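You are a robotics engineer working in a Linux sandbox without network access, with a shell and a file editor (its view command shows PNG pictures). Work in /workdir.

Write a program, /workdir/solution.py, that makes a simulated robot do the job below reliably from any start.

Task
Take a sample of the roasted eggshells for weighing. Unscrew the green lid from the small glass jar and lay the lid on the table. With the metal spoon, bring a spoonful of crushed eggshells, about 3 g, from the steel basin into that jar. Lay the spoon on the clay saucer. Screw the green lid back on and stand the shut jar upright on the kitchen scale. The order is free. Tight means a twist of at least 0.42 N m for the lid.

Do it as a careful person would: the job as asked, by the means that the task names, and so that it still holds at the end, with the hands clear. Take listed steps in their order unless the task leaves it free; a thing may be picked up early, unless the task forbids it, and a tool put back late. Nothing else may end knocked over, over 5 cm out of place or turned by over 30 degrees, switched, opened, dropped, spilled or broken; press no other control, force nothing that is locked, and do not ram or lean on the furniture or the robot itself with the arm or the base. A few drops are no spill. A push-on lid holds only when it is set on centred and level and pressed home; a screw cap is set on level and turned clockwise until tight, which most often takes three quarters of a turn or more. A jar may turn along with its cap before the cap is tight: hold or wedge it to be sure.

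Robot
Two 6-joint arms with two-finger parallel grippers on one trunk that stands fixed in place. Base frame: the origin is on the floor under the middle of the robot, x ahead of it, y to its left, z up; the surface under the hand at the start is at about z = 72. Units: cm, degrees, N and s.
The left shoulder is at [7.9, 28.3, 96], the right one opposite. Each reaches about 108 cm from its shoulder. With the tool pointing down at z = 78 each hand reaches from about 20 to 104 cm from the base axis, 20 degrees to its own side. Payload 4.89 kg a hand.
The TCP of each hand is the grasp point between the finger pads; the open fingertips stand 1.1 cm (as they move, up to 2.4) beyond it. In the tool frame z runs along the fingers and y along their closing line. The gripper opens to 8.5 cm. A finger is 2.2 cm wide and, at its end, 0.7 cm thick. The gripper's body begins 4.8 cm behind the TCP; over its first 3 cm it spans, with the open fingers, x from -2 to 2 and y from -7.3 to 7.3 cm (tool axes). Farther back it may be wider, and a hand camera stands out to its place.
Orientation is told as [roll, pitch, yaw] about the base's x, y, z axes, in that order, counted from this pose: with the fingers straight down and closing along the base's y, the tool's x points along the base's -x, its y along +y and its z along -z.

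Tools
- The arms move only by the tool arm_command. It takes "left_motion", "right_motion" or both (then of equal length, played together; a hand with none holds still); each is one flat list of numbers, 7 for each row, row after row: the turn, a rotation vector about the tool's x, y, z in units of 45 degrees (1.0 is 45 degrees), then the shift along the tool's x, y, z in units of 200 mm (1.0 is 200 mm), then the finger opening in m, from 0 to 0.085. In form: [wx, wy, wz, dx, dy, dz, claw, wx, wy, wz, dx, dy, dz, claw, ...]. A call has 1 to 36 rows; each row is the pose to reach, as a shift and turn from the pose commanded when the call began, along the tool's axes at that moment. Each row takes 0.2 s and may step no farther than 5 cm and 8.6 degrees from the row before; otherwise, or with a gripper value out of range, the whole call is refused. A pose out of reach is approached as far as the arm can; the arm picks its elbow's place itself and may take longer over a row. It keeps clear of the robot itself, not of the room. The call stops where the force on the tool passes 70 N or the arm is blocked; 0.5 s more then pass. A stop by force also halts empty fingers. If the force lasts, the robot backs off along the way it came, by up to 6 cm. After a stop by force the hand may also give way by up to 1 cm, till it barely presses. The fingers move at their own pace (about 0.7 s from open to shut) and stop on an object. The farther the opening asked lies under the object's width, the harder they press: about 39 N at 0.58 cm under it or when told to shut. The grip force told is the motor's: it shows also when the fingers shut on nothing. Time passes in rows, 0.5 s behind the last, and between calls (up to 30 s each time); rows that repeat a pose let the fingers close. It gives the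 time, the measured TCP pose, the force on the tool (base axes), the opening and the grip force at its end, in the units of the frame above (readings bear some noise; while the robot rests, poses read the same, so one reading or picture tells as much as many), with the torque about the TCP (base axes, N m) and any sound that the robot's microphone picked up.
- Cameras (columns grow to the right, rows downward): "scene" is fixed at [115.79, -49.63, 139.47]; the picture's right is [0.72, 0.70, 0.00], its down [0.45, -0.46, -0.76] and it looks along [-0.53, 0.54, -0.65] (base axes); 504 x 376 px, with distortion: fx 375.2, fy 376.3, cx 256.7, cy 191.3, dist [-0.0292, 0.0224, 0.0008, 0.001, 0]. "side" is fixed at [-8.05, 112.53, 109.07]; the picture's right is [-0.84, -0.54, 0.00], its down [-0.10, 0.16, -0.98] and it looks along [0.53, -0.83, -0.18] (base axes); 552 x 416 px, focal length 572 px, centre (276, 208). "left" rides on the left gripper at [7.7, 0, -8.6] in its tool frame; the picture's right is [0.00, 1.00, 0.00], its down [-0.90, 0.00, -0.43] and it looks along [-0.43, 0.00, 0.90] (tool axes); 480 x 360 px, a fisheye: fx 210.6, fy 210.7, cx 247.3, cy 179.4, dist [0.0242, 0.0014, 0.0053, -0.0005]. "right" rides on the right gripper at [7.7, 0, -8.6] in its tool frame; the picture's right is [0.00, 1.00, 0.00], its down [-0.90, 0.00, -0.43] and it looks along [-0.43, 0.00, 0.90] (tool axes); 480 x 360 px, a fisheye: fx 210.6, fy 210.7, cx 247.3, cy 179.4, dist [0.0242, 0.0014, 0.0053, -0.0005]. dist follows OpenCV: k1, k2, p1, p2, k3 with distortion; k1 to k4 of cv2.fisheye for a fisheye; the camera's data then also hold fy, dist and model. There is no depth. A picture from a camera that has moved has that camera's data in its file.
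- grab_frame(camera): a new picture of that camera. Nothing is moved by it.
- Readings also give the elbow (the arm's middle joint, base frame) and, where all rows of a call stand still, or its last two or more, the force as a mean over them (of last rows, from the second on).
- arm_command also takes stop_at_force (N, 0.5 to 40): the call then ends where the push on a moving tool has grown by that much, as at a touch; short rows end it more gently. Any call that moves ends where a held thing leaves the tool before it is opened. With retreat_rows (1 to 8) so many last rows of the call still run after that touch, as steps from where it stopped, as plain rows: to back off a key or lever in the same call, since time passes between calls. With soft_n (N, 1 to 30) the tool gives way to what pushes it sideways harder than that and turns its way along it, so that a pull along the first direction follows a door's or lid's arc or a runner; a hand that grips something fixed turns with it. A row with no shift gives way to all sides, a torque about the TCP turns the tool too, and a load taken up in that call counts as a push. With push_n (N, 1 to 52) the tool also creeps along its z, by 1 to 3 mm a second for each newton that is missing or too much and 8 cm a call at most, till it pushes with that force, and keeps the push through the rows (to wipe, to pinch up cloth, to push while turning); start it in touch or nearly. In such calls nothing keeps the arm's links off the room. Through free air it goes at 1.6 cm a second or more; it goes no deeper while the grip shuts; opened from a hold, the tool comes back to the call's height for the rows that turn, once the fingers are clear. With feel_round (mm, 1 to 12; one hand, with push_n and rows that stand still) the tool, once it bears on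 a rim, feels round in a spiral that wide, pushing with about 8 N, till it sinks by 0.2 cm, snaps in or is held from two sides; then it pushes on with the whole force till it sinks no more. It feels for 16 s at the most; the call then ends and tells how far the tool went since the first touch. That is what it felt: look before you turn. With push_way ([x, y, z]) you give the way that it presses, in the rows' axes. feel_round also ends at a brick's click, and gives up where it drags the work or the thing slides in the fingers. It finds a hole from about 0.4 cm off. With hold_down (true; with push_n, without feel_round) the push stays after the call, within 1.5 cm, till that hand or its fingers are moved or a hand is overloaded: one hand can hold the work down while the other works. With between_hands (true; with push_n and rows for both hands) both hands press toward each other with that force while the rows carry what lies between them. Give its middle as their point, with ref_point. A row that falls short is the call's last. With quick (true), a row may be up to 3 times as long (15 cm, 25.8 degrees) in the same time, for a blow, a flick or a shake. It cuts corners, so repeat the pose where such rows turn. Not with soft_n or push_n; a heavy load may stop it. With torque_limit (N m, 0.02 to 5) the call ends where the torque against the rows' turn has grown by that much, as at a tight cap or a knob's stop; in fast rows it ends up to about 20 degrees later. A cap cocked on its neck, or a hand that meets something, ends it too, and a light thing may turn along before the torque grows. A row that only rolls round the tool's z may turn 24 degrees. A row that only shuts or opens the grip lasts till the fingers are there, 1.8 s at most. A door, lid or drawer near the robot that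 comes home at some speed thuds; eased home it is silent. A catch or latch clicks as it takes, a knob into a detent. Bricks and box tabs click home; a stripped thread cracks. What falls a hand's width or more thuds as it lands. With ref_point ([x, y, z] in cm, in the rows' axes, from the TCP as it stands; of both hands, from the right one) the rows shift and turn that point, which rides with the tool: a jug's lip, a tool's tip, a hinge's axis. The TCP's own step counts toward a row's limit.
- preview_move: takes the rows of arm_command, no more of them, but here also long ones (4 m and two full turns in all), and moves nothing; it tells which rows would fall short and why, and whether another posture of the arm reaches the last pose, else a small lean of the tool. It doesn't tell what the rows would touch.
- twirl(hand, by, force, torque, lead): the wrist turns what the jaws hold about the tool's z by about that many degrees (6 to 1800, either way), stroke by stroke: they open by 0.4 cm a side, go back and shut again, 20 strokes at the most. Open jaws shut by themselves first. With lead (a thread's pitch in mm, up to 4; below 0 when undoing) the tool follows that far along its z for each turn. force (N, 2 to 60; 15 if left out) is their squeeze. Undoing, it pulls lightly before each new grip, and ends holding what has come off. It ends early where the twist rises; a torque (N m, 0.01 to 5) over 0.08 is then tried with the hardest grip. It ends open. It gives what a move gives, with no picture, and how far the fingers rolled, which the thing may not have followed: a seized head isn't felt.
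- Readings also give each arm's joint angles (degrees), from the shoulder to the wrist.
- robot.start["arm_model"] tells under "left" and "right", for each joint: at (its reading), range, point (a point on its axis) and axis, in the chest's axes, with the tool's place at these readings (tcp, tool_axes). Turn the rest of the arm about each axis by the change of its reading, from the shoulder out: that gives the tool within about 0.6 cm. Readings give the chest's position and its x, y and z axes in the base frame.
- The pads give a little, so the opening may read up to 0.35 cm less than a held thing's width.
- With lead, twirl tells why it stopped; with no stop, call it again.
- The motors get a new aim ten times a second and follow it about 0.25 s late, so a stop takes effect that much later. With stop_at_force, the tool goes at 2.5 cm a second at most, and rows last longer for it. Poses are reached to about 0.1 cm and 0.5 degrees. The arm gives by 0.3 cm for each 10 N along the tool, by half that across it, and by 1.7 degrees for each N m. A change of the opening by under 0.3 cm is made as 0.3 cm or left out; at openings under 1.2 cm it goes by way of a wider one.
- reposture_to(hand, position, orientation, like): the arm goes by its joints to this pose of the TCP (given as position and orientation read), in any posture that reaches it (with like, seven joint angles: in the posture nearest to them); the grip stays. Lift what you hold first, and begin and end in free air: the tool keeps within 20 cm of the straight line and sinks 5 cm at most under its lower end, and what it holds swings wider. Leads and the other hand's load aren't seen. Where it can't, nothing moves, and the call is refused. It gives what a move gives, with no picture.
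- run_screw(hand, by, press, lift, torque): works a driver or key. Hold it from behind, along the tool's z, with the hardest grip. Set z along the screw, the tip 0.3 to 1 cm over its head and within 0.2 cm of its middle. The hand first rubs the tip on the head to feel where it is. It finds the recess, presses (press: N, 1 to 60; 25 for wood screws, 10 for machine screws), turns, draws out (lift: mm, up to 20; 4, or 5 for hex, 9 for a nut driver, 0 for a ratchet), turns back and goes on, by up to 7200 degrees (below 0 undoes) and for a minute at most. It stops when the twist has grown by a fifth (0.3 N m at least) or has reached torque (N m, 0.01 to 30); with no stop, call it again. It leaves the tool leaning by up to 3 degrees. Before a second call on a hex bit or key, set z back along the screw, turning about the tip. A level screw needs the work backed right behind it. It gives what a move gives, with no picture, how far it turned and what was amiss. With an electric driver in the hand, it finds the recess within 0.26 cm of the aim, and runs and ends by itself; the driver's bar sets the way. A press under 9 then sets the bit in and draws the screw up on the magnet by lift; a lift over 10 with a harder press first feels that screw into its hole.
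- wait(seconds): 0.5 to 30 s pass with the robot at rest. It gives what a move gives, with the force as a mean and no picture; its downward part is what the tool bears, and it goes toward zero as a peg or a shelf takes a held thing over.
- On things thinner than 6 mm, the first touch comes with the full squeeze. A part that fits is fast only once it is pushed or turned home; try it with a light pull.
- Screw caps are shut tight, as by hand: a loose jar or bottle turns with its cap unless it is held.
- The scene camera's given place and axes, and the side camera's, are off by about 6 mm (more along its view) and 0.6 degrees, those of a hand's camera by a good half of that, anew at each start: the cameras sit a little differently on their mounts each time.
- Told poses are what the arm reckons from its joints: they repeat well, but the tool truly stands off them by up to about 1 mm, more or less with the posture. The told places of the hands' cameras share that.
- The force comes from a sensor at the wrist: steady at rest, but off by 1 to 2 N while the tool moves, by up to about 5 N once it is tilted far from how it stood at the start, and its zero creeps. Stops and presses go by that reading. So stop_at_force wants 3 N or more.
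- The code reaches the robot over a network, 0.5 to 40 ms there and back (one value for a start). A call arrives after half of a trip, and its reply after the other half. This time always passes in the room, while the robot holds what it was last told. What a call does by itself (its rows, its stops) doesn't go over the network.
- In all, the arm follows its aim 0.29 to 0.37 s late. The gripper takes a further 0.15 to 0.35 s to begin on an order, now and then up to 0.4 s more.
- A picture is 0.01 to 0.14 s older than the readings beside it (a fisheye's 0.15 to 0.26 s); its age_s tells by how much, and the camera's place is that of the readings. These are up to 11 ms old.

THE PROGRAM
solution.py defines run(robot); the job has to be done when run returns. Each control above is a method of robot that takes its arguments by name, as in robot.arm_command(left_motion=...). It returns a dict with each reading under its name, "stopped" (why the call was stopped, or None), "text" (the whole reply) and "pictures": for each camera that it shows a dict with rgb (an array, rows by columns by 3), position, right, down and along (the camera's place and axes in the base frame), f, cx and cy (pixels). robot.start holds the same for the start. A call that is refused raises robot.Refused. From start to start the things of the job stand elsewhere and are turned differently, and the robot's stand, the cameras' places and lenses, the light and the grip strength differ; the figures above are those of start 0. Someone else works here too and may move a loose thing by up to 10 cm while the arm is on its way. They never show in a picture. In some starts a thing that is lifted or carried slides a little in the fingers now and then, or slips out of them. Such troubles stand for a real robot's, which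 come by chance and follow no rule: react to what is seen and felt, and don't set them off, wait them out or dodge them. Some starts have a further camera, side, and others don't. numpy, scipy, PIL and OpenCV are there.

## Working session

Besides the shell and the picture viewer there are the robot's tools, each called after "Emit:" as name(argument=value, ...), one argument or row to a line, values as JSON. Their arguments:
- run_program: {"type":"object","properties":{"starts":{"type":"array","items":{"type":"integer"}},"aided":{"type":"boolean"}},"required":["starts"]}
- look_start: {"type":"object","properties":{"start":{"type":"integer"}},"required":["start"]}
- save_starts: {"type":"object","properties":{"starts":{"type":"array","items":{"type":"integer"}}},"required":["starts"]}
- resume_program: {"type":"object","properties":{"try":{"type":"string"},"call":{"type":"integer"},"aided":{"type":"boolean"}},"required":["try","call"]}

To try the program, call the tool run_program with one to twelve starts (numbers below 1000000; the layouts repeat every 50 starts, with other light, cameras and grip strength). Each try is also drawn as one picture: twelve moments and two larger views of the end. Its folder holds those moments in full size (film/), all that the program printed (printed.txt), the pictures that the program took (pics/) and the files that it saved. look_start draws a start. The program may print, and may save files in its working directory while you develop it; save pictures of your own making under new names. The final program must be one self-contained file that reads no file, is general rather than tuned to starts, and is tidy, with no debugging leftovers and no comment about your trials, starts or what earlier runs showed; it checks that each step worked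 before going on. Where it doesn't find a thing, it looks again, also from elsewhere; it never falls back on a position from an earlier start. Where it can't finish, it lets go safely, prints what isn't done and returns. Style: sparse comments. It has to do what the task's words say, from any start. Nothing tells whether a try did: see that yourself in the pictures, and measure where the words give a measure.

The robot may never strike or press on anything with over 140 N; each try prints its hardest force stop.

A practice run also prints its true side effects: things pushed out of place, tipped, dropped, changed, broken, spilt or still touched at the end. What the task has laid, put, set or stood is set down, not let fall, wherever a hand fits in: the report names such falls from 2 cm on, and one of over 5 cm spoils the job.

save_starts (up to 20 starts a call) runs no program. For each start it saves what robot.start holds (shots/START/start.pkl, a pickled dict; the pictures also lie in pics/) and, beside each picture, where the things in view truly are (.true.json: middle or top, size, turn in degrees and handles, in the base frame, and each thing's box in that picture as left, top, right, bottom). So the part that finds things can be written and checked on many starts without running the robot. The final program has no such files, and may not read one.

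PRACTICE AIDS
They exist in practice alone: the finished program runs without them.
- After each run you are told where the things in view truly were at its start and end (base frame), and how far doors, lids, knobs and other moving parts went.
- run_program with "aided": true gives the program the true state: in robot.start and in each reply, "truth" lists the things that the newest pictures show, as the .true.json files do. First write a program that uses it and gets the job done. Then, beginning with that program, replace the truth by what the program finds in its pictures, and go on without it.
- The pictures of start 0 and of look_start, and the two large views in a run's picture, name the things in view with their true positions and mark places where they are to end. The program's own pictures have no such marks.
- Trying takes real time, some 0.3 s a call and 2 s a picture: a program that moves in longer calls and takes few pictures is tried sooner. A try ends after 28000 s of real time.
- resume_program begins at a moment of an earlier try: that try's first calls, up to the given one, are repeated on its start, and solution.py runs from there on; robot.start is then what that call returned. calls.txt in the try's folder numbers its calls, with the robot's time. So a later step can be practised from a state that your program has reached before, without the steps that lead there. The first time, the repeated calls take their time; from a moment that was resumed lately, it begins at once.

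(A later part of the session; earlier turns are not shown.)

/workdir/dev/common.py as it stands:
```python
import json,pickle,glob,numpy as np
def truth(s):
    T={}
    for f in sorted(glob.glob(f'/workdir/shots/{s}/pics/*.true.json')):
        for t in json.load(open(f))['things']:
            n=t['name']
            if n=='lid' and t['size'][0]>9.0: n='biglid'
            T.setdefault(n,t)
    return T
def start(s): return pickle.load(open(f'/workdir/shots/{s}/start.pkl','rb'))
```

```bash
cd /workdir/dev; cat src/d_job.py; cat src/z_dev.py
```

```text
# ---------------------------------------------------------------- the job

# Where each hand looks from: x, y, z and pitch.
LOOKOUTS = {
    'left': [(66, 28, 102, 5), (52, 32, 98, 20), (54, 8, 98, 20), (48, 48, 98, 20), (66, 8, 102, 15),
             (42, 18, 96, 15), (52, -14, 100, 20)],
    'right': [(64, -28, 100, 12), (52, -24, 100, 20), (74, -34, 102, 15), (54, -42, 100, 20), (56, -4, 100, 15)],
}
RIGHT_ASIDE = vec(48, -68, 102)
STEADY_YAW, STEADY_PITCH = 90.0, -60.0
STROKE_FROM, STROKE_TO = -135.0, -45.0
STROKE_RISE = 0.1


class Job:
    def __init__(self, robot):
        self.robot = robot
        self.left, self.right = Hand(robot, 'left'), Hand(robot, 'right')
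        self.shoulder = at(robot.start['arm_model']['left']['point'][0], 0)
        self.basin = self.pan = self.saucer = self.spoon = self.jar = self.lid = None
        self.steadied = False
        self.spoon_offset, self.spoon_lean, self.spoon_turn = np.zeros(3), 0.0, 180
        self.spoon_laden = False
        self.skim_depth, self.scoops = 1.15, 0

    # ------------------------------------------------------------ finding things

    def search(self, hand, shape, name, height, near):
        """Looks from one place after another, the nearest first, till the thing is plainly seen."""
        best = None
        for post in sorted(LOOKOUTS[hand.name], key=lambda post: apart(post, near)):
            if not hand.reaches(hand.goal(post[:3], 0, post[3])):
                continue
            hand.travel(post[:3], 0, post[3], height=96)
            view = hand.look()
            seen = find(view, shape, at(view.position, height), 22 if shape is SPOON else 32)
            if seen and (best is None or seen.score > best.score):
                best = seen
            if best and best.score > shape.least + 0.07:
                break
        if best is None:
            raise Setback(f'the {name} is not to be seen')
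        return best

    def survey(self):
        scale = self.search(self.right, SCALE, 'scale', TABLE, LOOKOUTS['right'][0])
        self.pan = scale.place + 1.8 * way(scale.yaw)  # the display takes up the near end
        self.saucer = self.search(self.right, SAUCER, 'saucer', TABLE, self.right.aim).place
        self.right.travel(RIGHT_ASIDE, 0, 0)
        self.basin = self.search(self.left, BASIN, 'basin', TABLE, LOOKOUTS['left'][0]).place
        self.spoon = self.search(self.left, SPOON, 'spoon', TABLE, LOOKOUTS['left'][1])
        self.jar = self.search(self.left, LID, 'jar', JAR_TOP, LOOKOUTS['left'][2]).place

    def calibrate(self, hand, lid):
        """The lid must come out at one place however the wrist is turned: that gives the camera's offset."""
        sides, points, yaw = [], [], hand.aim[3]
        for turn in (45, -45, 0):
            hand.move(yaw=yaw + turn, turn=20)
            seen = find(hand.look(), LID, lid, 2.5)
            if seen is None:
                return
            sides.append(np.hstack([np.eye(3, 2), -tool_axes(hand.pose)]))
            points.append(seen.fitted - lid[2] * UP)
        solution, misfit = np.linalg.lstsq(np.vstack(sides), np.concatenate(points), rcond=None)[:2]
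        if misfit.sum() < 0.1:
            hand.camera_shift = solution[2:]

    def hover_over_lid(self, hand, place, yaw_for=lambda place: 0.0):
        """Brings the open hand over the lid, wherever that now is; returns the middle of its top."""
        for _ in range(7):
            hand.travel(place + 4.5 * UP, yaw_for(place), 0)
            seen = find(hand.look(), LID, place, 12)
            if seen is None:
                seen = self.search(hand, LID, 'lid', place[2], place)
            elif hand.camera_shift is None and apart(seen.place, place) < 1.5:
                self.calibrate(hand, seen.place)
            elif apart(seen.place, place) < 0.8:
                return seen.place
            place = seen.place
        raise Setback('the lid could not be located')

    # ------------------------------------------------------------ the jar

    def work_place(self):
        """Beside the basin, with room behind the jar for the right hand."""
        places = [at(self.basin, JAR_TOP) - 25.2 * way(angle) for angle in (31, 22, 12, 2)]
        return max(places, key=lambda place: min(11, gap_between(self.saucer, [place, place - 17 * way(STEADY_YAW)])))

    def clear_work_place(self):
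        place = self.work_place()
        self.jar = self.hover_over_lid(self.left, self.jar)
        if gap_between(self.spoon_span(12), [place, place - 25 * way(STEADY_YAW)]) < 13:
            self.shift_spoon()

    def carry_jar(self, hand, goal, by=()):
        for _ in range(3):
            self.jar = self.hover_over_lid(hand, self.jar)
            if apart(self.jar, goal) < 1.2:
                return
            hand.move(self.jar + 3 * UP)
            hand.move(self.jar + 0.1 * UP, stop_at_force=5)
            hand.grasp('jar', LID_WIDTHS)
            stops = [at(place, JAR_TOP + 3.8) for place in (self.jar, *by, goal)] + [goal + 1.2 * UP]
            hand.follow(through([hand.aim, *map(hand.goal, stops)], step=2.0))
            if hand.touch(goal[2] + 0.1, force=4) > 1:
                raise Setback('something is under the jar')
            hand.release()
            self.jar = goal
        raise Setback('the jar does not stay where it is put')

    def steady_jar(self):
        self.carry_jar(self.left, self.work_place())
        self.left.move(self.jar + 9 * UP, -90)
        right, jar = self.right, self.jar

        def behind(distance, z=TABLE + 5.5):
            return at(jar, z) - distance * way(STEADY_YAW)

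        def check_jar(slack):
            seen = find(self.left.look(), LID, jar, 12)
            if seen is None or apart(seen.place, jar) > slack:
                raise Setback('the jar has moved')
            self.jar = seen.place

        right.travel(behind(12, 94), STEADY_YAW, STEADY_PITCH)
        self.steadied = True
        try:
            right.move(behind(5, TABLE + 10))
            check_jar(0.5)
            right.move(behind(4), stop_at_force=5)
            check_jar(0.5)
            # The jar is almost as wide as the open fingers: a light pinch with their tips centres it first.
            right.move(behind(2.4), step=0.5, stop_at_force=5)
            right.grip(7.9)
            right.grip(OPEN)
            right.move(behind(1.0), step=0.4, stop_at_force=6)
            if not 7.9 < right.grip(0) < 8.45:
                raise Setback('the fingers missed the jar')
            check_jar(0.9)
        except Setback:
            self.let_go_of_jar()
            self.saucer = self.search(right, SAUCER, 'saucer', TABLE, self.saucer).place
            right.travel(RIGHT_ASIDE, 0, 0)
            raise
        self.jar = self.hover_over_lid(self.left, self.jar, lambda place: -90.0)

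    def let_go_of_jar(self):
        if self.steadied:
            self.right.release()
            self.right.play(line(self.right.aim, self.right.goal(self.right.aim[:3] - 3.5 * way(STEADY_YAW)), 0.6))
            self.right.rise(94)
            self.steadied = False

    def weigh_jar(self):
        self.let_go_of_jar()
        self.left.travel(at(self.basin + vec(-30, 15, 0), 98), -90, 0)
        try:
            self.carry_jar(self.right, at(self.pan, JAR_TOP + SCALE_HEIGHT), [vec(self.basin[0] - 21, self.pan[1])])
        except Setback:
            self.jar = at(self.right.aim, JAR_TOP + SCALE_HEIGHT * (apart(self.right.aim, self.pan) < 11))
            raise

    # ------------------------------------------------------------ the lid

    def unscrew(self, lid):
        left, grip = self.left, lid + 0.1 * UP
        left.move(lid + 3 * UP, STROKE_FROM, 0)
        left.move(grip, stop_at_force=5)
        for _ in range(10):
            slack = left.rest()[2]
            left.grasp('screwed lid', LID_WIDTHS)
            grip = grip + STROKE_RISE * UP
            left.move(grip, STROKE_TO)
            for pull in (0.4, 0.8):
                left.move(grip + pull * UP, step=0.2)
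                if left.rest()[2] < slack - 2.5:
                    break
            else:
                left.load = 'lid'
                return left.move(at(grip, JAR_TOP + 2.5), step=0.5, stop_at_force=8)
            left.move(grip)
            left.release()
            left.move(yaw=STROKE_FROM, turn=20)
        raise Setback('the lid does not come off')

    def lid_yaw(self, place):
        return wrap(bearing(self.jar - place))

    def lay_lid(self):
        def room(place):
            return min(10, gap_between(place, self.spoon_span(8)), apart(place, self.saucer) - 6)

        spots = [at(self.jar, TABLE + LID_HEIGHT) + distance * way(angle)
                 for distance in (16, 21) for angle in (195, 175, 215, 155, 135)]
        self.lid = max(spots, key=room)
        self.left.travel(self.lid + 1.8 * UP, self.lid_yaw(self.lid), 0, height=JAR_TOP + 2.5)
        self.left.touch(self.lid[2] + 0.1)
        self.left.release()

    def open_jar(self):
        self.left.travel(self.jar + 4.5 * UP, STROKE_FROM, 0)
        seen = find(self.left.look(), LID, self.jar, 3)
        if seen:
            self.unscrew(seen.place if apart(seen.place, self.jar) > 0.3 else self.jar)
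            self.lay_lid()
        else:
            self.lid = self.search(self.left, LID, 'lid', TABLE + LID_HEIGHT, self.jar).place
        self.lid = self.hover_over_lid(self.left, self.lid, self.lid_yaw)

    def set_lid_on(self):
        left = self.left
        self.lid = self.hover_over_lid(left, self.lid, self.lid_yaw)
        left.move(self.lid + 3 * UP)
        left.move(self.lid + 0.3 * UP, stop_at_force=5)
        left.grasp('lid', LID_WIDTHS)
        left.travel(self.jar + 2.5 * UP, STROKE_TO, 0, height=JAR_TOP + 3.5)
        for shift in (0, 0.25, -0.25, 0.5, -0.5):
            left.move(self.jar + 1.9 * UP + shift * way(STROKE_TO))
            if left.touch(JAR_TOP + 0.7, force=5, step=0.15) < 0.35:
                break
            left.rise(JAR_TOP + 1.9)
        else:
            raise Setback('the lid does not go over the neck')
        if left.read('width') < LID_WIDTHS[0]:
            raise Setback('the lid has left the fingers')
        left.release()

    def screw_tight(self):
        """Returns how far the lid turned before it was tight."""
        left = self.left
        for stroke in range(9):
            grip = self.jar + 0.4 * UP
            left.move(yaw=STROKE_TO, turn=20)
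            left.move(grip, pitch=0)
            slack = left.read('wrist_torque')[2]
            left.grasp('screwed lid', LID_WIDTHS)
            if left.play(line(left.aim, left.goal(grip - STROKE_RISE * UP, STROKE_FROM), turn=5), torque_limit=0.35):
                for _ in range(8):
                    if left.read('wrist_torque')[2] - slack > TIGHT:
                        left.move(yaw=left.aim[3] + 1)
                        left.release()
                        return stroke * (STROKE_TO - STROKE_FROM) + STROKE_TO - left.aim[3]
                    left.move(yaw=left.aim[3] - 3)
            left.release()
        return 0

    def shut_jar(self):
        if self.lid is None:
            self.open_jar()
        try:
            self.set_lid_on()
        finally:
            self.lid = None
        if self.screw_tight() < 150:
            raise Setback('the lid has not taken its thread')
        self.left.move(self.jar + 4.5 * UP)
        seen = find(self.left.look(), LID, self.jar, 3)
        if seen is None or np.linalg.norm(seen.fitted - self.jar) > 0.6:
            raise Setback('the lid does not sit home')

    # ------------------------------------------------------------ the spoon

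    def spoon_span(self, behind):
        return [self.spoon.place + distance * way(self.spoon.yaw) for distance in (-behind, SPOON_TIP[0])]

    def left_yaw(self, yaw, place):
        """The same turn, counted within the range of the wrist."""
        return wrap(yaw, bearing(place - self.shoulder) + 15)

    def spoon_stance(self, lean):
        """A yaw at which the hand can reach the handle; a leaning hand needs its camera over the bowl."""
        for turn in (180, 0) if lean == 0 else (180,):
            yaw = self.left_yaw(self.spoon.yaw + turn, self.spoon.place)
            if self.left.reaches(self.left.goal(self.spoon.place + 2 * UP, yaw, lean)):
                return yaw
        return None

    def take_spoon(self, lean, forward=0.0):
        """Returns False if the handle is out of reach with that lean."""
        left, height = self.left, CRUISE
        for _ in range(8):
            yaw = self.spoon_stance(lean)
            if yaw is None:
                return False
            left.travel(at(self.spoon.place, height), yaw, lean)
            seen = find(left.look(), SPOON, self.spoon.place, 12)
            there = seen and apart(seen.place, self.spoon.place) < 1.5 and abs(wrap(seen.yaw - self.spoon.yaw)) < 8
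            self.spoon = seen or self.search(left, SPOON, 'spoon', TABLE, self.spoon.place)
            if there and height < CRUISE:
                break
            height = TABLE + 6.5 if there else CRUISE
        else:
            raise Setback('the spoon could not be located')
        fingertips_down = TABLE + 2.35 + lean / 120
        left.claw = 0.0
        left.move(at(self.spoon.place + forward * way(self.spoon.yaw), TABLE + 5),
                  yaw + wrap(2 * (self.spoon.yaw - yaw)) / 2, step=0.3)
        # A spoon that lies askew would roll over in the grip: press its handle level first.
        left.touch(fingertips_down + 1.0 + 0.14 * forward)
        left.move(left.aim[:3] + 0.5 * UP, step=0.25)
        left.grip(2.4)
        if left.touch(fingertips_down) > 0.5:
            raise Setback('the fingers do not get down beside the handle')
        left.move(left.aim[:3] + 0.15 * UP)
        left.grasp('spoon', HANDLE_WIDTHS)
        self.spoon_offset = (at(left.pose, TABLE) - forward * way(self.spoon.yaw) - left.pose[:3]) @ tool_axes(left.pose)
        self.spoon_lean, self.spoon_turn = lean, 180 * round((left.aim[3] - self.spoon.yaw) / 180)
        left.move(left.aim[:3] + 4 * UP, step=1.5)
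        return True

    def spoon_pose(self, point, heading, dip, local=SPOON_TIP):
        """The hand's pose that brings a point of the held spoon, by default its tip, to a place."""
        pose = vec(0, 0, 0, self.left_yaw(heading + self.spoon_turn, point), self.spoon_lean - dip, 0)
        pose[:3] = point - turned([heading, dip, 0]) @ local - tool_axes(pose) @ self.spoon_offset
        return pose

    def lay_spoon(self, pose):
        self.left.travel(pose[:3] + 2 * UP, *pose[3:5])
        self.left.touch(pose[2])
        self.left.release(2.4)
        self.left.move(self.left.aim[:3] + 4 * UP, step=1.5)
        self.left.claw = OPEN
        self.left.rise()

    def park_spoon(self):
        heading = 75.0
        others = [place for place in (self.jar, self.lid) if place is not None]

        def room(place):
            span = [place - 7 * way(heading), place + 13 * way(heading)]
            return min(11, *(gap_between(other, span) for other in others))

        place = max((self.basin + vec(-30, y, 0) for y in (8, 13, 18)), key=room)
        self.spoon = Sighting(place, heading, 0, place)
        self.lay_spoon(self.spoon_pose(place, heading, 0, np.zeros(3)))

    def shift_spoon(self):
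        if not self.take_spoon(0):
            raise Setback('the spoon is out of reach')
        self.park_spoon()

    def take_spoon_leaning(self, forward=0.0):
        if not self.take_spoon(SPOON_LEAN, forward):
            self.shift_spoon()
            if not self.take_spoon(SPOON_LEAN, forward):
                raise Setback('the spoon is out of reach')

    def put_spoon_away(self):
        left, middle = self.left, vec(6.2, 0, 0)
        self.right.travel(RIGHT_ASIDE, 0, 0, height=98)
        self.take_spoon_leaning(forward=2.0)

        def resting_pose():
            outward = bearing(self.saucer - self.shoulder)
            for turn in (45, 70, 30, 100, -30, -60):
                pose = self.spoon_pose(at(self.saucer, TABLE + 1.3), outward + turn, 7, middle)
                if left.reaches(pose):
                    return pose
            raise Setback('the saucer is out of reach')

        height = 11
        for _ in range(6):
            pose = resting_pose()
            left.travel(pose[:3] + height * UP, *pose[3:5])
            seen = find(left.look(), SAUCER, self.saucer, 13)
            if seen is None and height > 4:
                self.park_spoon()
                self.saucer = self.search(self.right, SAUCER, 'saucer', TABLE, self.saucer).place
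                raise Setback('the saucer has moved')
            there = seen and apart(seen.place, self.saucer) < 1.5
            self.saucer = seen.place if seen else self.saucer
            if there and height == 4:
                break
            height = 4 if there else 11
        pose = resting_pose()
        self.lay_spoon(pose)
        self.spoon = (find(left.look(), SPOON, self.saucer + 1.7 * UP, 15)
                      or self.search(left, SPOON, 'spoon', TABLE, self.saucer))
        if apart(self.spoon.place + middle[0] * way(self.spoon.yaw), self.saucer) > 3:
            raise Setback('the spoon is not on the saucer')

    # ------------------------------------------------------------ the sample

    def sweep(self, *stations, step=2.5):
        """Leads the spoon's tip through stations, each a place and the spoon's dip."""
        tip = self.left.aim[:3] + tool_axes(self.left.aim) @ self.spoon_offset
        dip = self.spoon_lean - self.left.aim[4]
        tip += turned([SCOOP_HEADING, dip, 0]) @ SPOON_TIP
        path = through([vec(*place, dip) for place, dip in ((tip, dip), *stations)], step=step, turn=7)
        self.left.follow([self.spoon_pose(station[:3], SCOOP_HEADING, station[3]) for station in path])

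    def over_heap(self, z=HEAP_TOP + 6.5):
        return at(self.basin, z) - 7 * way(SCOOP_HEADING - 15)

    def inspect_spoon(self):
        """Finds how the spoon sits in the fingers now; returns the grams on it."""
        self.sweep((self.over_heap(), -12))
        view, hand = self.left.look(), self.left.pose
        expected = vec(*hand[:3] + tool_axes(hand) @ self.spoon_offset, hand[3] + 180, self.spoon_lean - hand[4], 0)
        pose = find_held_spoon(view, expected)
        if pose is None or self.left.read('width') < HANDLE_WIDTHS[0]:
            raise Setback('the spoon has slipped')
        self.spoon_offset, self.spoon_lean = (pose[:3] - hand[:3]) @ tool_axes(hand), pose[4] + hand[4]
        if abs(self.spoon_lean - SPOON_LEAN) > 15:
            raise Setback('the spoon has turned in the fingers')
        return grams_on_spoon(view, pose)

    def scoop(self, depth):
        spot = self.basin - 7 * way(SCOOP_HEADING - (0, 50, 25)[self.scoops % 3])
        self.scoops += 1

        def sunk(ahead, by):
            place = spot + ahead * way(SCOOP_HEADING)
            return at(place, HEAP_TOP - HEAP_SLOPE * apart(place, self.basin) - by)

        self.spoon_laden = True
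        self.sweep((sunk(-2.3, -3), 35))
        self.sweep((sunk(-1, depth), 35), (sunk(1, depth), 20), (sunk(1.5, -2), 5),
                   (self.over_heap(), -5), (self.over_heap(), -25), step=1.3)

    def tip_back(self):
        place = self.over_heap(HEAP_TOP) - 3 * way(SCOOP_HEADING)
        self.sweep((place + 2 * UP, 30), (place, 92), (place, 92))
        self.spoon_laden = False
        self.sweep((self.over_heap(), 30))

    def measure_out(self, have):
        """Scoops till the spoon holds what the sample still lacks."""
        depth_per_gram = 0.13
        grams = self.inspect_spoon()
        for attempt in range(16):
            slack = 0.05 * max(0, attempt - 7)
            if have + grams > MOST_SAMPLE + slack:
                self.tip_back()
                grams = self.inspect_spoon()
            self.scoop(self.skim_depth + depth_per_gram * (SAMPLE - have - grams))
            grams = self.inspect_spoon()
            self.skim_depth += 0.6 * depth_per_gram * np.clip(SAMPLE - have - grams, -3, 3)
            if LEAST_SAMPLE - slack <= have + grams <= MOST_SAMPLE + slack:
                return grams
        raise Setback('no spoonful of the right size was got')

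    def pour(self):
        mouth = self.jar - 0.5 * way(SCOOP_HEADING)
        self.sweep((mouth + 6 * UP, -10), (mouth + 3 * UP, 10), (mouth + 0.5 * UP, 40), step=1.8)
        self.sweep((mouth - 0.8 * UP, 60), *[(mouth - 0.8 * UP, 95)] * 3)
        self.sweep((mouth + 5 * UP, 80), (mouth + 9 * UP, 30))

    def look_into_jar(self):
        self.left.travel(at(self.jar, CRUISE) - 3.3 * way(90), -90, 25)
        return grams_in_jar(self.left.look(), self.jar)

    def fill_jar(self):
        have = self.look_into_jar() if self.scoops else 0.0
        if have > 1.8:
            return
        self.take_spoon_leaning()
        pose = self.spoon_pose(self.over_heap(), SCOOP_HEADING, 0)
        self.left.travel(pose[:3], *pose[3:5], height=CRUISE + 2)
        self.measure_out(have)
        for _ in range(3):
            self.pour()
            if self.inspect_spoon() < 0.6:
                break
        self.spoon_laden = False
        self.park_spoon()
        if self.look_into_jar() < 1.5:
            raise Setback('too little has come into the jar')

    # ------------------------------------------------------------ the whole

    def free_hands(self):
        """Sets down what a hand still carries and lifts it clear; the steadied jar stays held."""
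        for hand in [self.left] if self.steadied else [self.left, self.right]:
            hand.rest()
            held = hand.load if hand.read('width') > 0.15 else None
            if held == 'spoon':
                if self.spoon_laden:
                    self.sweep((self.over_heap(), 0))
                    self.tip_back()
                self.park_spoon()
            elif held == 'lid':
                self.lay_lid()
            elif held == 'jar':
                hand.touch(JAR_TOP + 0.1, force=4)
            if hand.claw < OPEN:
                hand.release(min(OPEN, hand.read('width') + 1.5))
            hand.rise()
            hand.release()

    def attempt(self, name, step, tries=5):
        for _ in range(tries):
            try:
                step()
                return True
            except (Setback, self.robot.Refused) as trouble:
                print(f'Trying to {name}: {trouble}.')
            for _ in range(2):
                try:
                    self.free_hands()
                    break
                except (Setback, self.robot.Refused) as trouble:
                    print(f'Freeing the hands: {trouble}.')
        return False

    def run(self):
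        steps = [('find the things', self.survey),
                 ('make room beside the basin', self.clear_work_place),
                 ('steady the jar', self.steady_jar),
                 ('take the lid off', self.open_jar),
                 ('spoon the sample into the jar', self.fill_jar),
                 ('screw the lid on', self.shut_jar),
                 ('stand the jar on the scale', self.weigh_jar),
                 ('lay the spoon on the saucer', self.put_spoon_away)]
        while steps and self.attempt(*steps[0]):
            steps.pop(0)
        self.let_go_of_jar()
        self.left.rise(CRUISE + 6)
        print('Not done: ' + '; '.join(name for name, _ in steps) + '.' if steps else 'Done.')


def run(robot):
    Job(robot).run()


# ======== development logging
import pickle, traceback, sys
np.set_printoptions(precision=2, suppress=True, linewidth=220)
class Spy:
    def __init__(s, robot): s.r = robot; s.start = robot.start; s.Refused = robot.Refused; s.n = 0; s.last = robot.start; s.truth = None
    def __getattr__(s, name):
        def call(**kw):
            r = getattr(s.r, name)(**kw); s.n += 1
            who = [f.name for f in traceback.extract_stack() if f.name in Job.__dict__ and f.name not in ('run','attempt')]
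            tag = f'{s.n} ' + '>'.join(who[-2:])
            if name == 'grab_frame':
                d = dict(r['pictures'][kw['camera']]); h = getattr(JOB, kw['camera'])
                d.update(pose={'left': JOB.left.pose, 'right': JOB.right.pose}, truth=r.get('truth'), shift=h.camera_shift, hand=h.name, jar=JOB.jar, held=(JOB.spoon_offset, JOB.spoon_lean))
                s.truth = r.get('truth')
                if type(s.r).__name__ != 'Mock': pickle.dump(d, open(f'p{s.n:03d}_{who[-1] if who else "end"}.pkl', 'wb'))
                print(tag, 'PIC')
            elif name == 'preview_move':
                if 'fall short' in r['text']: print(tag, 'PREVIEW', r['text'][:140])
            else:
                s.last = r
                if name == 'arm_command':
                    h = 'left' if 'left_motion' in kw else 'right'
                    x = [l[:170] for l in r['text'].split('\n') if not l.startswith(('left_', 'right_', 'time', 'chest', 'truth', 'left joints', 'right joints'))]
                    print(tag, 't', r['time'], h[0], r[h+'_position'], r[h+'_orientation'], 'F', r[h+'_contact_force'], 'Tz', r[h+'_wrist_torque'][2], 'w', r[h+'_width'], r[h+'_finger_force'], *(['!!', x] if x else []))
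            return r
        return call
def _true(name):
    for t in SPY.truth or []:
        if t['name'] == name and not (name == 'lid' and t['size'][0] > 9): return t
_find, _gs, _gj, _held = find, grams_on_spoon, grams_in_jar, find_held_spoon
def find(view, shape, around, reach):
    s = _find(view, shape, around, reach)
    name = [n for k, n in ((LID, 'lid'), (SPOON, 'spoon'), (SCALE, 'kitchen scale'), (BASIN, 'steel basin'), (SAUCER, 'plant saucer')) if k.points is shape.points][0]
    t = _true(name); x = ''
    if t:
        c = vec(*t['centre']) - (3*way(t['yaw']) if name == 'spoon' else 0)
        x = f"TRUE {c} yaw {t['yaw']} tilt {t['tilt']}" + (f" ERR {(s.place-c)[:2]}" if s else '')
    print('    FIND', name, s and f'{s.place} yaw {s.yaw:.1f} score {s.score:.2f} z {s.fitted[2]:.2f}', x)
    return s
def find_held_spoon(view, pose):
    r = _held(view, pose); t = _true('spoon'); t = t and (t['centre'], t['yaw'], t['tilt'])
    if r is None: print('    HELD none', t)
    else: print('    HELD', r, 'change', r-pose, 'score %.2f' % match(view, HELD_SPOON, r[None], .1)[0], 'mid', r[:3]+turned(r[3:])@vec(3,0,.9), t)
    return r
def grams_on_spoon(view, pose):
    g = _gs(view, pose); print('    GRAMS spoon %.2f skim %.2f' % (g, JOB.skim_depth)); return g
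def grams_in_jar(view, jar):
    g = _gj(view, jar); print('    GRAMS jar %.2f' % g); return g
def run(robot):
    global JOB, SPY
    SPY = Spy(robot); JOB = Job(SPY); JOB.run()
    if JOB.pan is not None:
        JOB.left.travel(vec(50, 20, 100), -90, 0); JOB.right.travel(at(JOB.pan - vec(9, 0, 0), 92), 0, 0, height=98); JOB.right.look()
```

```bash
cd /workdir/dev; cat x_lid.py; cat mock.py; cat lg; ls /workdir /workdir/runs
```

```text
def run(robot):
    global JOB, SPY
    robot.start.setdefault('arm_model', {'left': {'point': [[6, 42, 0]]}})
    SPY = Spy(robot); JOB = Job(SPY); L = JOB.left
    jar = vec(58.49, 17.33, JAR_TOP)
    def T():
        L.look(); print('   TRUTH', [(t['name'], t['centre'], t['yaw'], t['tilt'], t['size']) for t in (_true('sample jar'), _true('lid')) if t])
    L.travel(jar + 4.5 * UP, -135, 0); T()
    for yaw in (-135, -45, -135, -45):
        L.move(yaw=yaw, turn=20); L.move(jar + 0.6 * UP, step=1, stop_at_force=5)
        f0 = L.rest(); L.grip(0)
        for i in range(3):
            f = L.rest() - f0; side = f @ way(yaw + 90)
            print('   CENTRE', yaw, 'aim', L.aim[:2], 'pose', L.pose[:2], 'f', f, 'side %.2f' % side)
            jar = jar + 0.05 * side * way(yaw + 90); L.move(jar + 0.6 * UP)
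        L.release()
    L.move(jar + 4.5 * UP); T()
    lid = vec(42.42, 13.0, 73.5)
    L.travel(lid + 3 * UP, 45, 0); L.move(lid + 0.3 * UP, stop_at_force=5); L.grip(0); L.release(); a = L.pose
    L.move(yaw=-45, turn=20); L.grasp('lid', LID_WIDTHS); print('   LID', a, L.pose); T()
    L.travel(jar + 2.5 * UP, height=JAR_TOP + 3.5); T()
    print('JAR', jar)
    for d in (0, 0.08, -0.08, 0.16, -0.16, 0.24, -0.24):
        L.move(jar + 1.8 * UP + d * way(45))
        L.play(line(L.aim, L.goal(at(L.aim, 84.1)), 0.1), stop_at_force=3)
        print('   ACROSS', d, 'pose-jar', (L.pose[:3] - jar) @ turned([-45, 0, 0]), 'F', L.rest() - f0)
        L.rise(JAR_TOP + 1.8)
    T()
    for d in (0.08, -0.08, 0.16, -0.16, 0.24, -0.24):
        L.move(jar + 1.8 * UP + d * way(-45))
        L.play(line(L.aim, L.goal(at(L.aim, 84.1)), 0.1), stop_at_force=3)
        print('   ALONG', d, 'pose-jar', (L.pose[:3] - jar) @ turned([-45, 0, 0]), 'F', L.rest() - f0)
        L.rise(JAR_TOP + 1.8); T()
    for ang in (45, -135, -45, 135):
        L.move(jar + 1.6 * UP + 0.3 * way(ang))
        L.reading = SPY.arm_command(**L.rows([L.aim] * 3), push_n=8, feel_round=6); L.aim = L.pose
        print('   FEEL', ang, 'pose-jar', (L.pose[:3] - jar) @ turned([-45, 0, 0]), 'F', L.rest() - f0); T()
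        L.play(line(L.aim, L.goal(at(L.aim, JAR_TOP + 1.9)), 0.2), stop_at_force=5)
        if L.aim[2] < JAR_TOP + 1.7:
            L.move(yaw=-25); L.play(line(L.aim, L.goal(at(L.aim, JAR_TOP + 1.9)), 0.2), stop_at_force=5); L.move(yaw=-45)
        T()
import sys,types,numpy as np
from scipy.spatial.transform import Rotation as Rot
sys.path.insert(0,'/workdir'); import solution as S
from solution import vec,at,way,apart,tool_axes,turned,UP
from common import truth,start
class Refused(Exception): pass
class Mock:
    mock=True; Refused=Refused
    def __init__(s,n,fail=0.0):
        s.start=start(n); T=truth(n); s.t=0; s.n=0; s.rng=np.random.default_rng(n); s.fail=fail; s.pics=0
        s.P={h:vec(*s.start[h+'_position']) for h in('left','right')}; s.R={h:tool_axes(np.zeros(6)) for h in s.P}; s.W={h:8.5 for h in s.P}; s.held={h:None for h in s.P}
        s.jar=at(T['sample jar']['centre'],83.1); s.lid=None; s.thread=270; s.syaw=T['spoon']['yaw']; s.spoon=at(T['spoon']['centre'],72)-3*way(s.syaw); s.T=T; s.Tz=0; s.F=0
    def rd(s,stopped=None):
        d={'stopped':stopped,'text':'','time':round(s.t,1)}
        for h in s.P:
            y,p,r=Rot.from_matrix(s.R[h]*[-1,1,-1]).as_euler('ZYX',degrees=True)
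            d.update({h+'_position':s.P[h].round(2).tolist(),h+'_orientation':np.round([r,p,y],1).tolist(),h+'_contact_force':[0,0,s.F],h+'_mean force':[0,0,s.F],h+'_wrist_torque':[0,0,s.Tz],h+'_width':s.W[h],h+'_finger_force':0})
        return d
    def wait(s,seconds): s.t+=seconds; return s.rd()
    def grab_frame(s,camera): s.pics+=1; return dict(s.rd(),pictures={camera:dict(s.start['pictures'][camera],position=s.P[camera]+s.R[camera]@[7.7,0,-8.6])})
    def preview_move(s,**kw):
        rows=np.reshape(list(kw.values())[0],(-1,7)); assert len(rows)<=36,len(rows); return {'text':'ok'}
    def floor(s,h):
        p=s.P[h]; k=s.held[h]
        if k=='jar': return 83.2+1.8*(apart(p,s.T['kitchen scale']['centre'])<10)
        if k=='lid': return 83.7 if apart(p,s.jar)<1 else 73.6
        if k=='spoon': return 75.5 if apart(p,s.T['plant saucer']['centre'])<8 else 74.5
        return 75.6 if s.W[h]<0.5 else 74.5 if s.W[h]<3 else 73.1
    def arm_command(s,stop_at_force=None,torque_limit=None,**kw):
        (k,rows),=kw.items(); h=k[:-7]; rows=np.reshape(rows,(-1,7)); assert 1<=len(rows)<=36
        P0,R0=s.P[h].copy(),s.R[h].copy(); s.t+=.5
        for r in rows:
            P=P0+R0@r[3:6]*20; R=R0@Rot.from_rotvec(r[:3]*np.pi/4).as_matrix(); w=np.degrees(Rot.from_matrix(s.R[h].T@R).as_rotvec()); d=np.linalg.norm(P-s.P[h])
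            assert d<=5 and 0<=r[6]<=0.085,(d,r)
            assert np.linalg.norm(w)<=8.6 or (np.linalg.norm(w)<=24 and d<1e-3 and np.hypot(*w[:2])<.01),(w,d)
            s.t+=max(.2,d/2.5 if stop_at_force else 0)
            if s.rng.random()<s.fail: return s.rd('blocked')
            if stop_at_force and P[2]<s.floor(h)-1e-6 and P[2]<s.P[h][2]: s.P[h]=at(P,s.floor(h)); return s.rd('touch')
            s.P[h],s.R[h]=P,R; c=r[6]*100; k=s.held[h]
            if k=='screwed':
                s.thread+=w[2]; s.Tz=max(0,(s.thread-260)*.04); s.F=-6*(P[2]>83.55)
                if s.thread<0: s.held[h]='lid'; s.F=0; s.thread=0
                elif torque_limit and s.Tz>torque_limit: return s.rd('torque')
            if k and c>s.W[h]:
                if k=='jar': s.jar=P-.1*UP
                if k=='lid': s.lid=None if apart(P,s.jar)<1 else at(P,73.5)
                if k=='spoon': s.spoon=at(P+R@s.so,72); s.syaw=S.bearing(R@s.sd)
                s.held[h]=k=None; s.Tz=s.F=0
            if not k:
                s.W[h]=c
                if c<8.2 and apart(P,s.jar)<3 and P[2]<80: s.held[h],s.W[h]='side',8.2
                elif c<7 and s.lid is None and np.linalg.norm(P-s.jar)<1.2: s.held[h],s.W[h]='screwed' if s.held['right']=='side' else 'jar',7.1
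                elif c<7 and s.lid is not None and np.linalg.norm(P-s.lid)<1: s.held[h],s.W[h]='lid',7.1
                elif c<.9 and apart(P,s.spoon)<2.5 and P[2]<75: s.held[h],s.W[h]='spoon',.95; s.so=(s.spoon-P)@R; s.sd=way(s.syaw)@R
        return s.rd()
    def find(s,view,shape,around,reach):
        g=lambda n:at(s.T[n]['centre'],72)
        p,y={id(S.LID):(s.jar if s.lid is None else s.lid,0),id(S.SPOON):(s.spoon,s.syaw),id(S.SCALE):(g('kitchen scale'),0),id(S.BASIN):(g('steel basin'),0),id(S.SAUCER):(g('plant saucer'),0)}[id(shape)]
        if np.abs(p-around)[:2].max()>reach or abs(p[2]-around[2])>3 or s.rng.random()<s.fail*20: return None
        return S.Sighting(at(p,around[2]),y,.6,p)
if __name__=='__main__':
    import io,contextlib
    for n in eval(sys.argv[1]):
        m=Mock(n,float(sys.argv[2])); S._find=m.find; S._held=lambda v,p:p; g=[0]
        def gs(v,p):
            who=[f.name for f in S.traceback.extract_stack()]
            r=m.rng.uniform(1,4.5) if S.JOB.scoops>g[0] else 0; g[0]=S.JOB.scoops; return r
        S._gs=gs; S._gj=lambda v,j:3
        out=io.StringIO()
        try:
            with contextlib.redirect_stdout(out): S.run(m)
        finally: open('o1.txt','w').write(out.getvalue())
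        print(n,'t %.0f calls %d pics %d'%(m.t,S.SPY.n,m.pics),[l for l in out.getvalue().split('\n') if l.startswith(('Try','Free','Not','Done'))])
#!/bin/bash
# lg run_start [from] [to]
sed -E -e 's/ ?!! \["(left|right) joints allow[^"]*"\]//' -e 's/"(left|right) joints allow[^"]*", //' -e 's/"?stopped in row ([0-9]+) \([a-z ]+\): the force on the tool changed[^]]*/TOUCH/' -e "s/.stopped in row ([0-9]+) \([a-z ]+\): the torque grew[^]]*/TORQUE/" -e 's/, / /g' -e 's/ +/ /g' -e 's/^([0-9]+) [a-z_]+>/\1 /' /workdir/runs/$1/printed.txt | awk -v a=${2:-0} -v b=${3:-99999} '/^[0-9]+ /{n=$1} n>=a && n<=b' | grep -v ' PIC$'
/workdir:
dev
pics
runs
shots
solution.py
start0

/workdir/runs:
003_start28
004_start28
005_start3
006_start3
007_start2
007_start51
007_start64
007_start70
007_start75
007_start84
008_start3
009_start11
009_start17
009_start25
009_start31
009_start38
009_start4
010_start31
011_start11
011_start2
011_start25
011_start3
011_start31
011_start34
012_start34
013_start3
```

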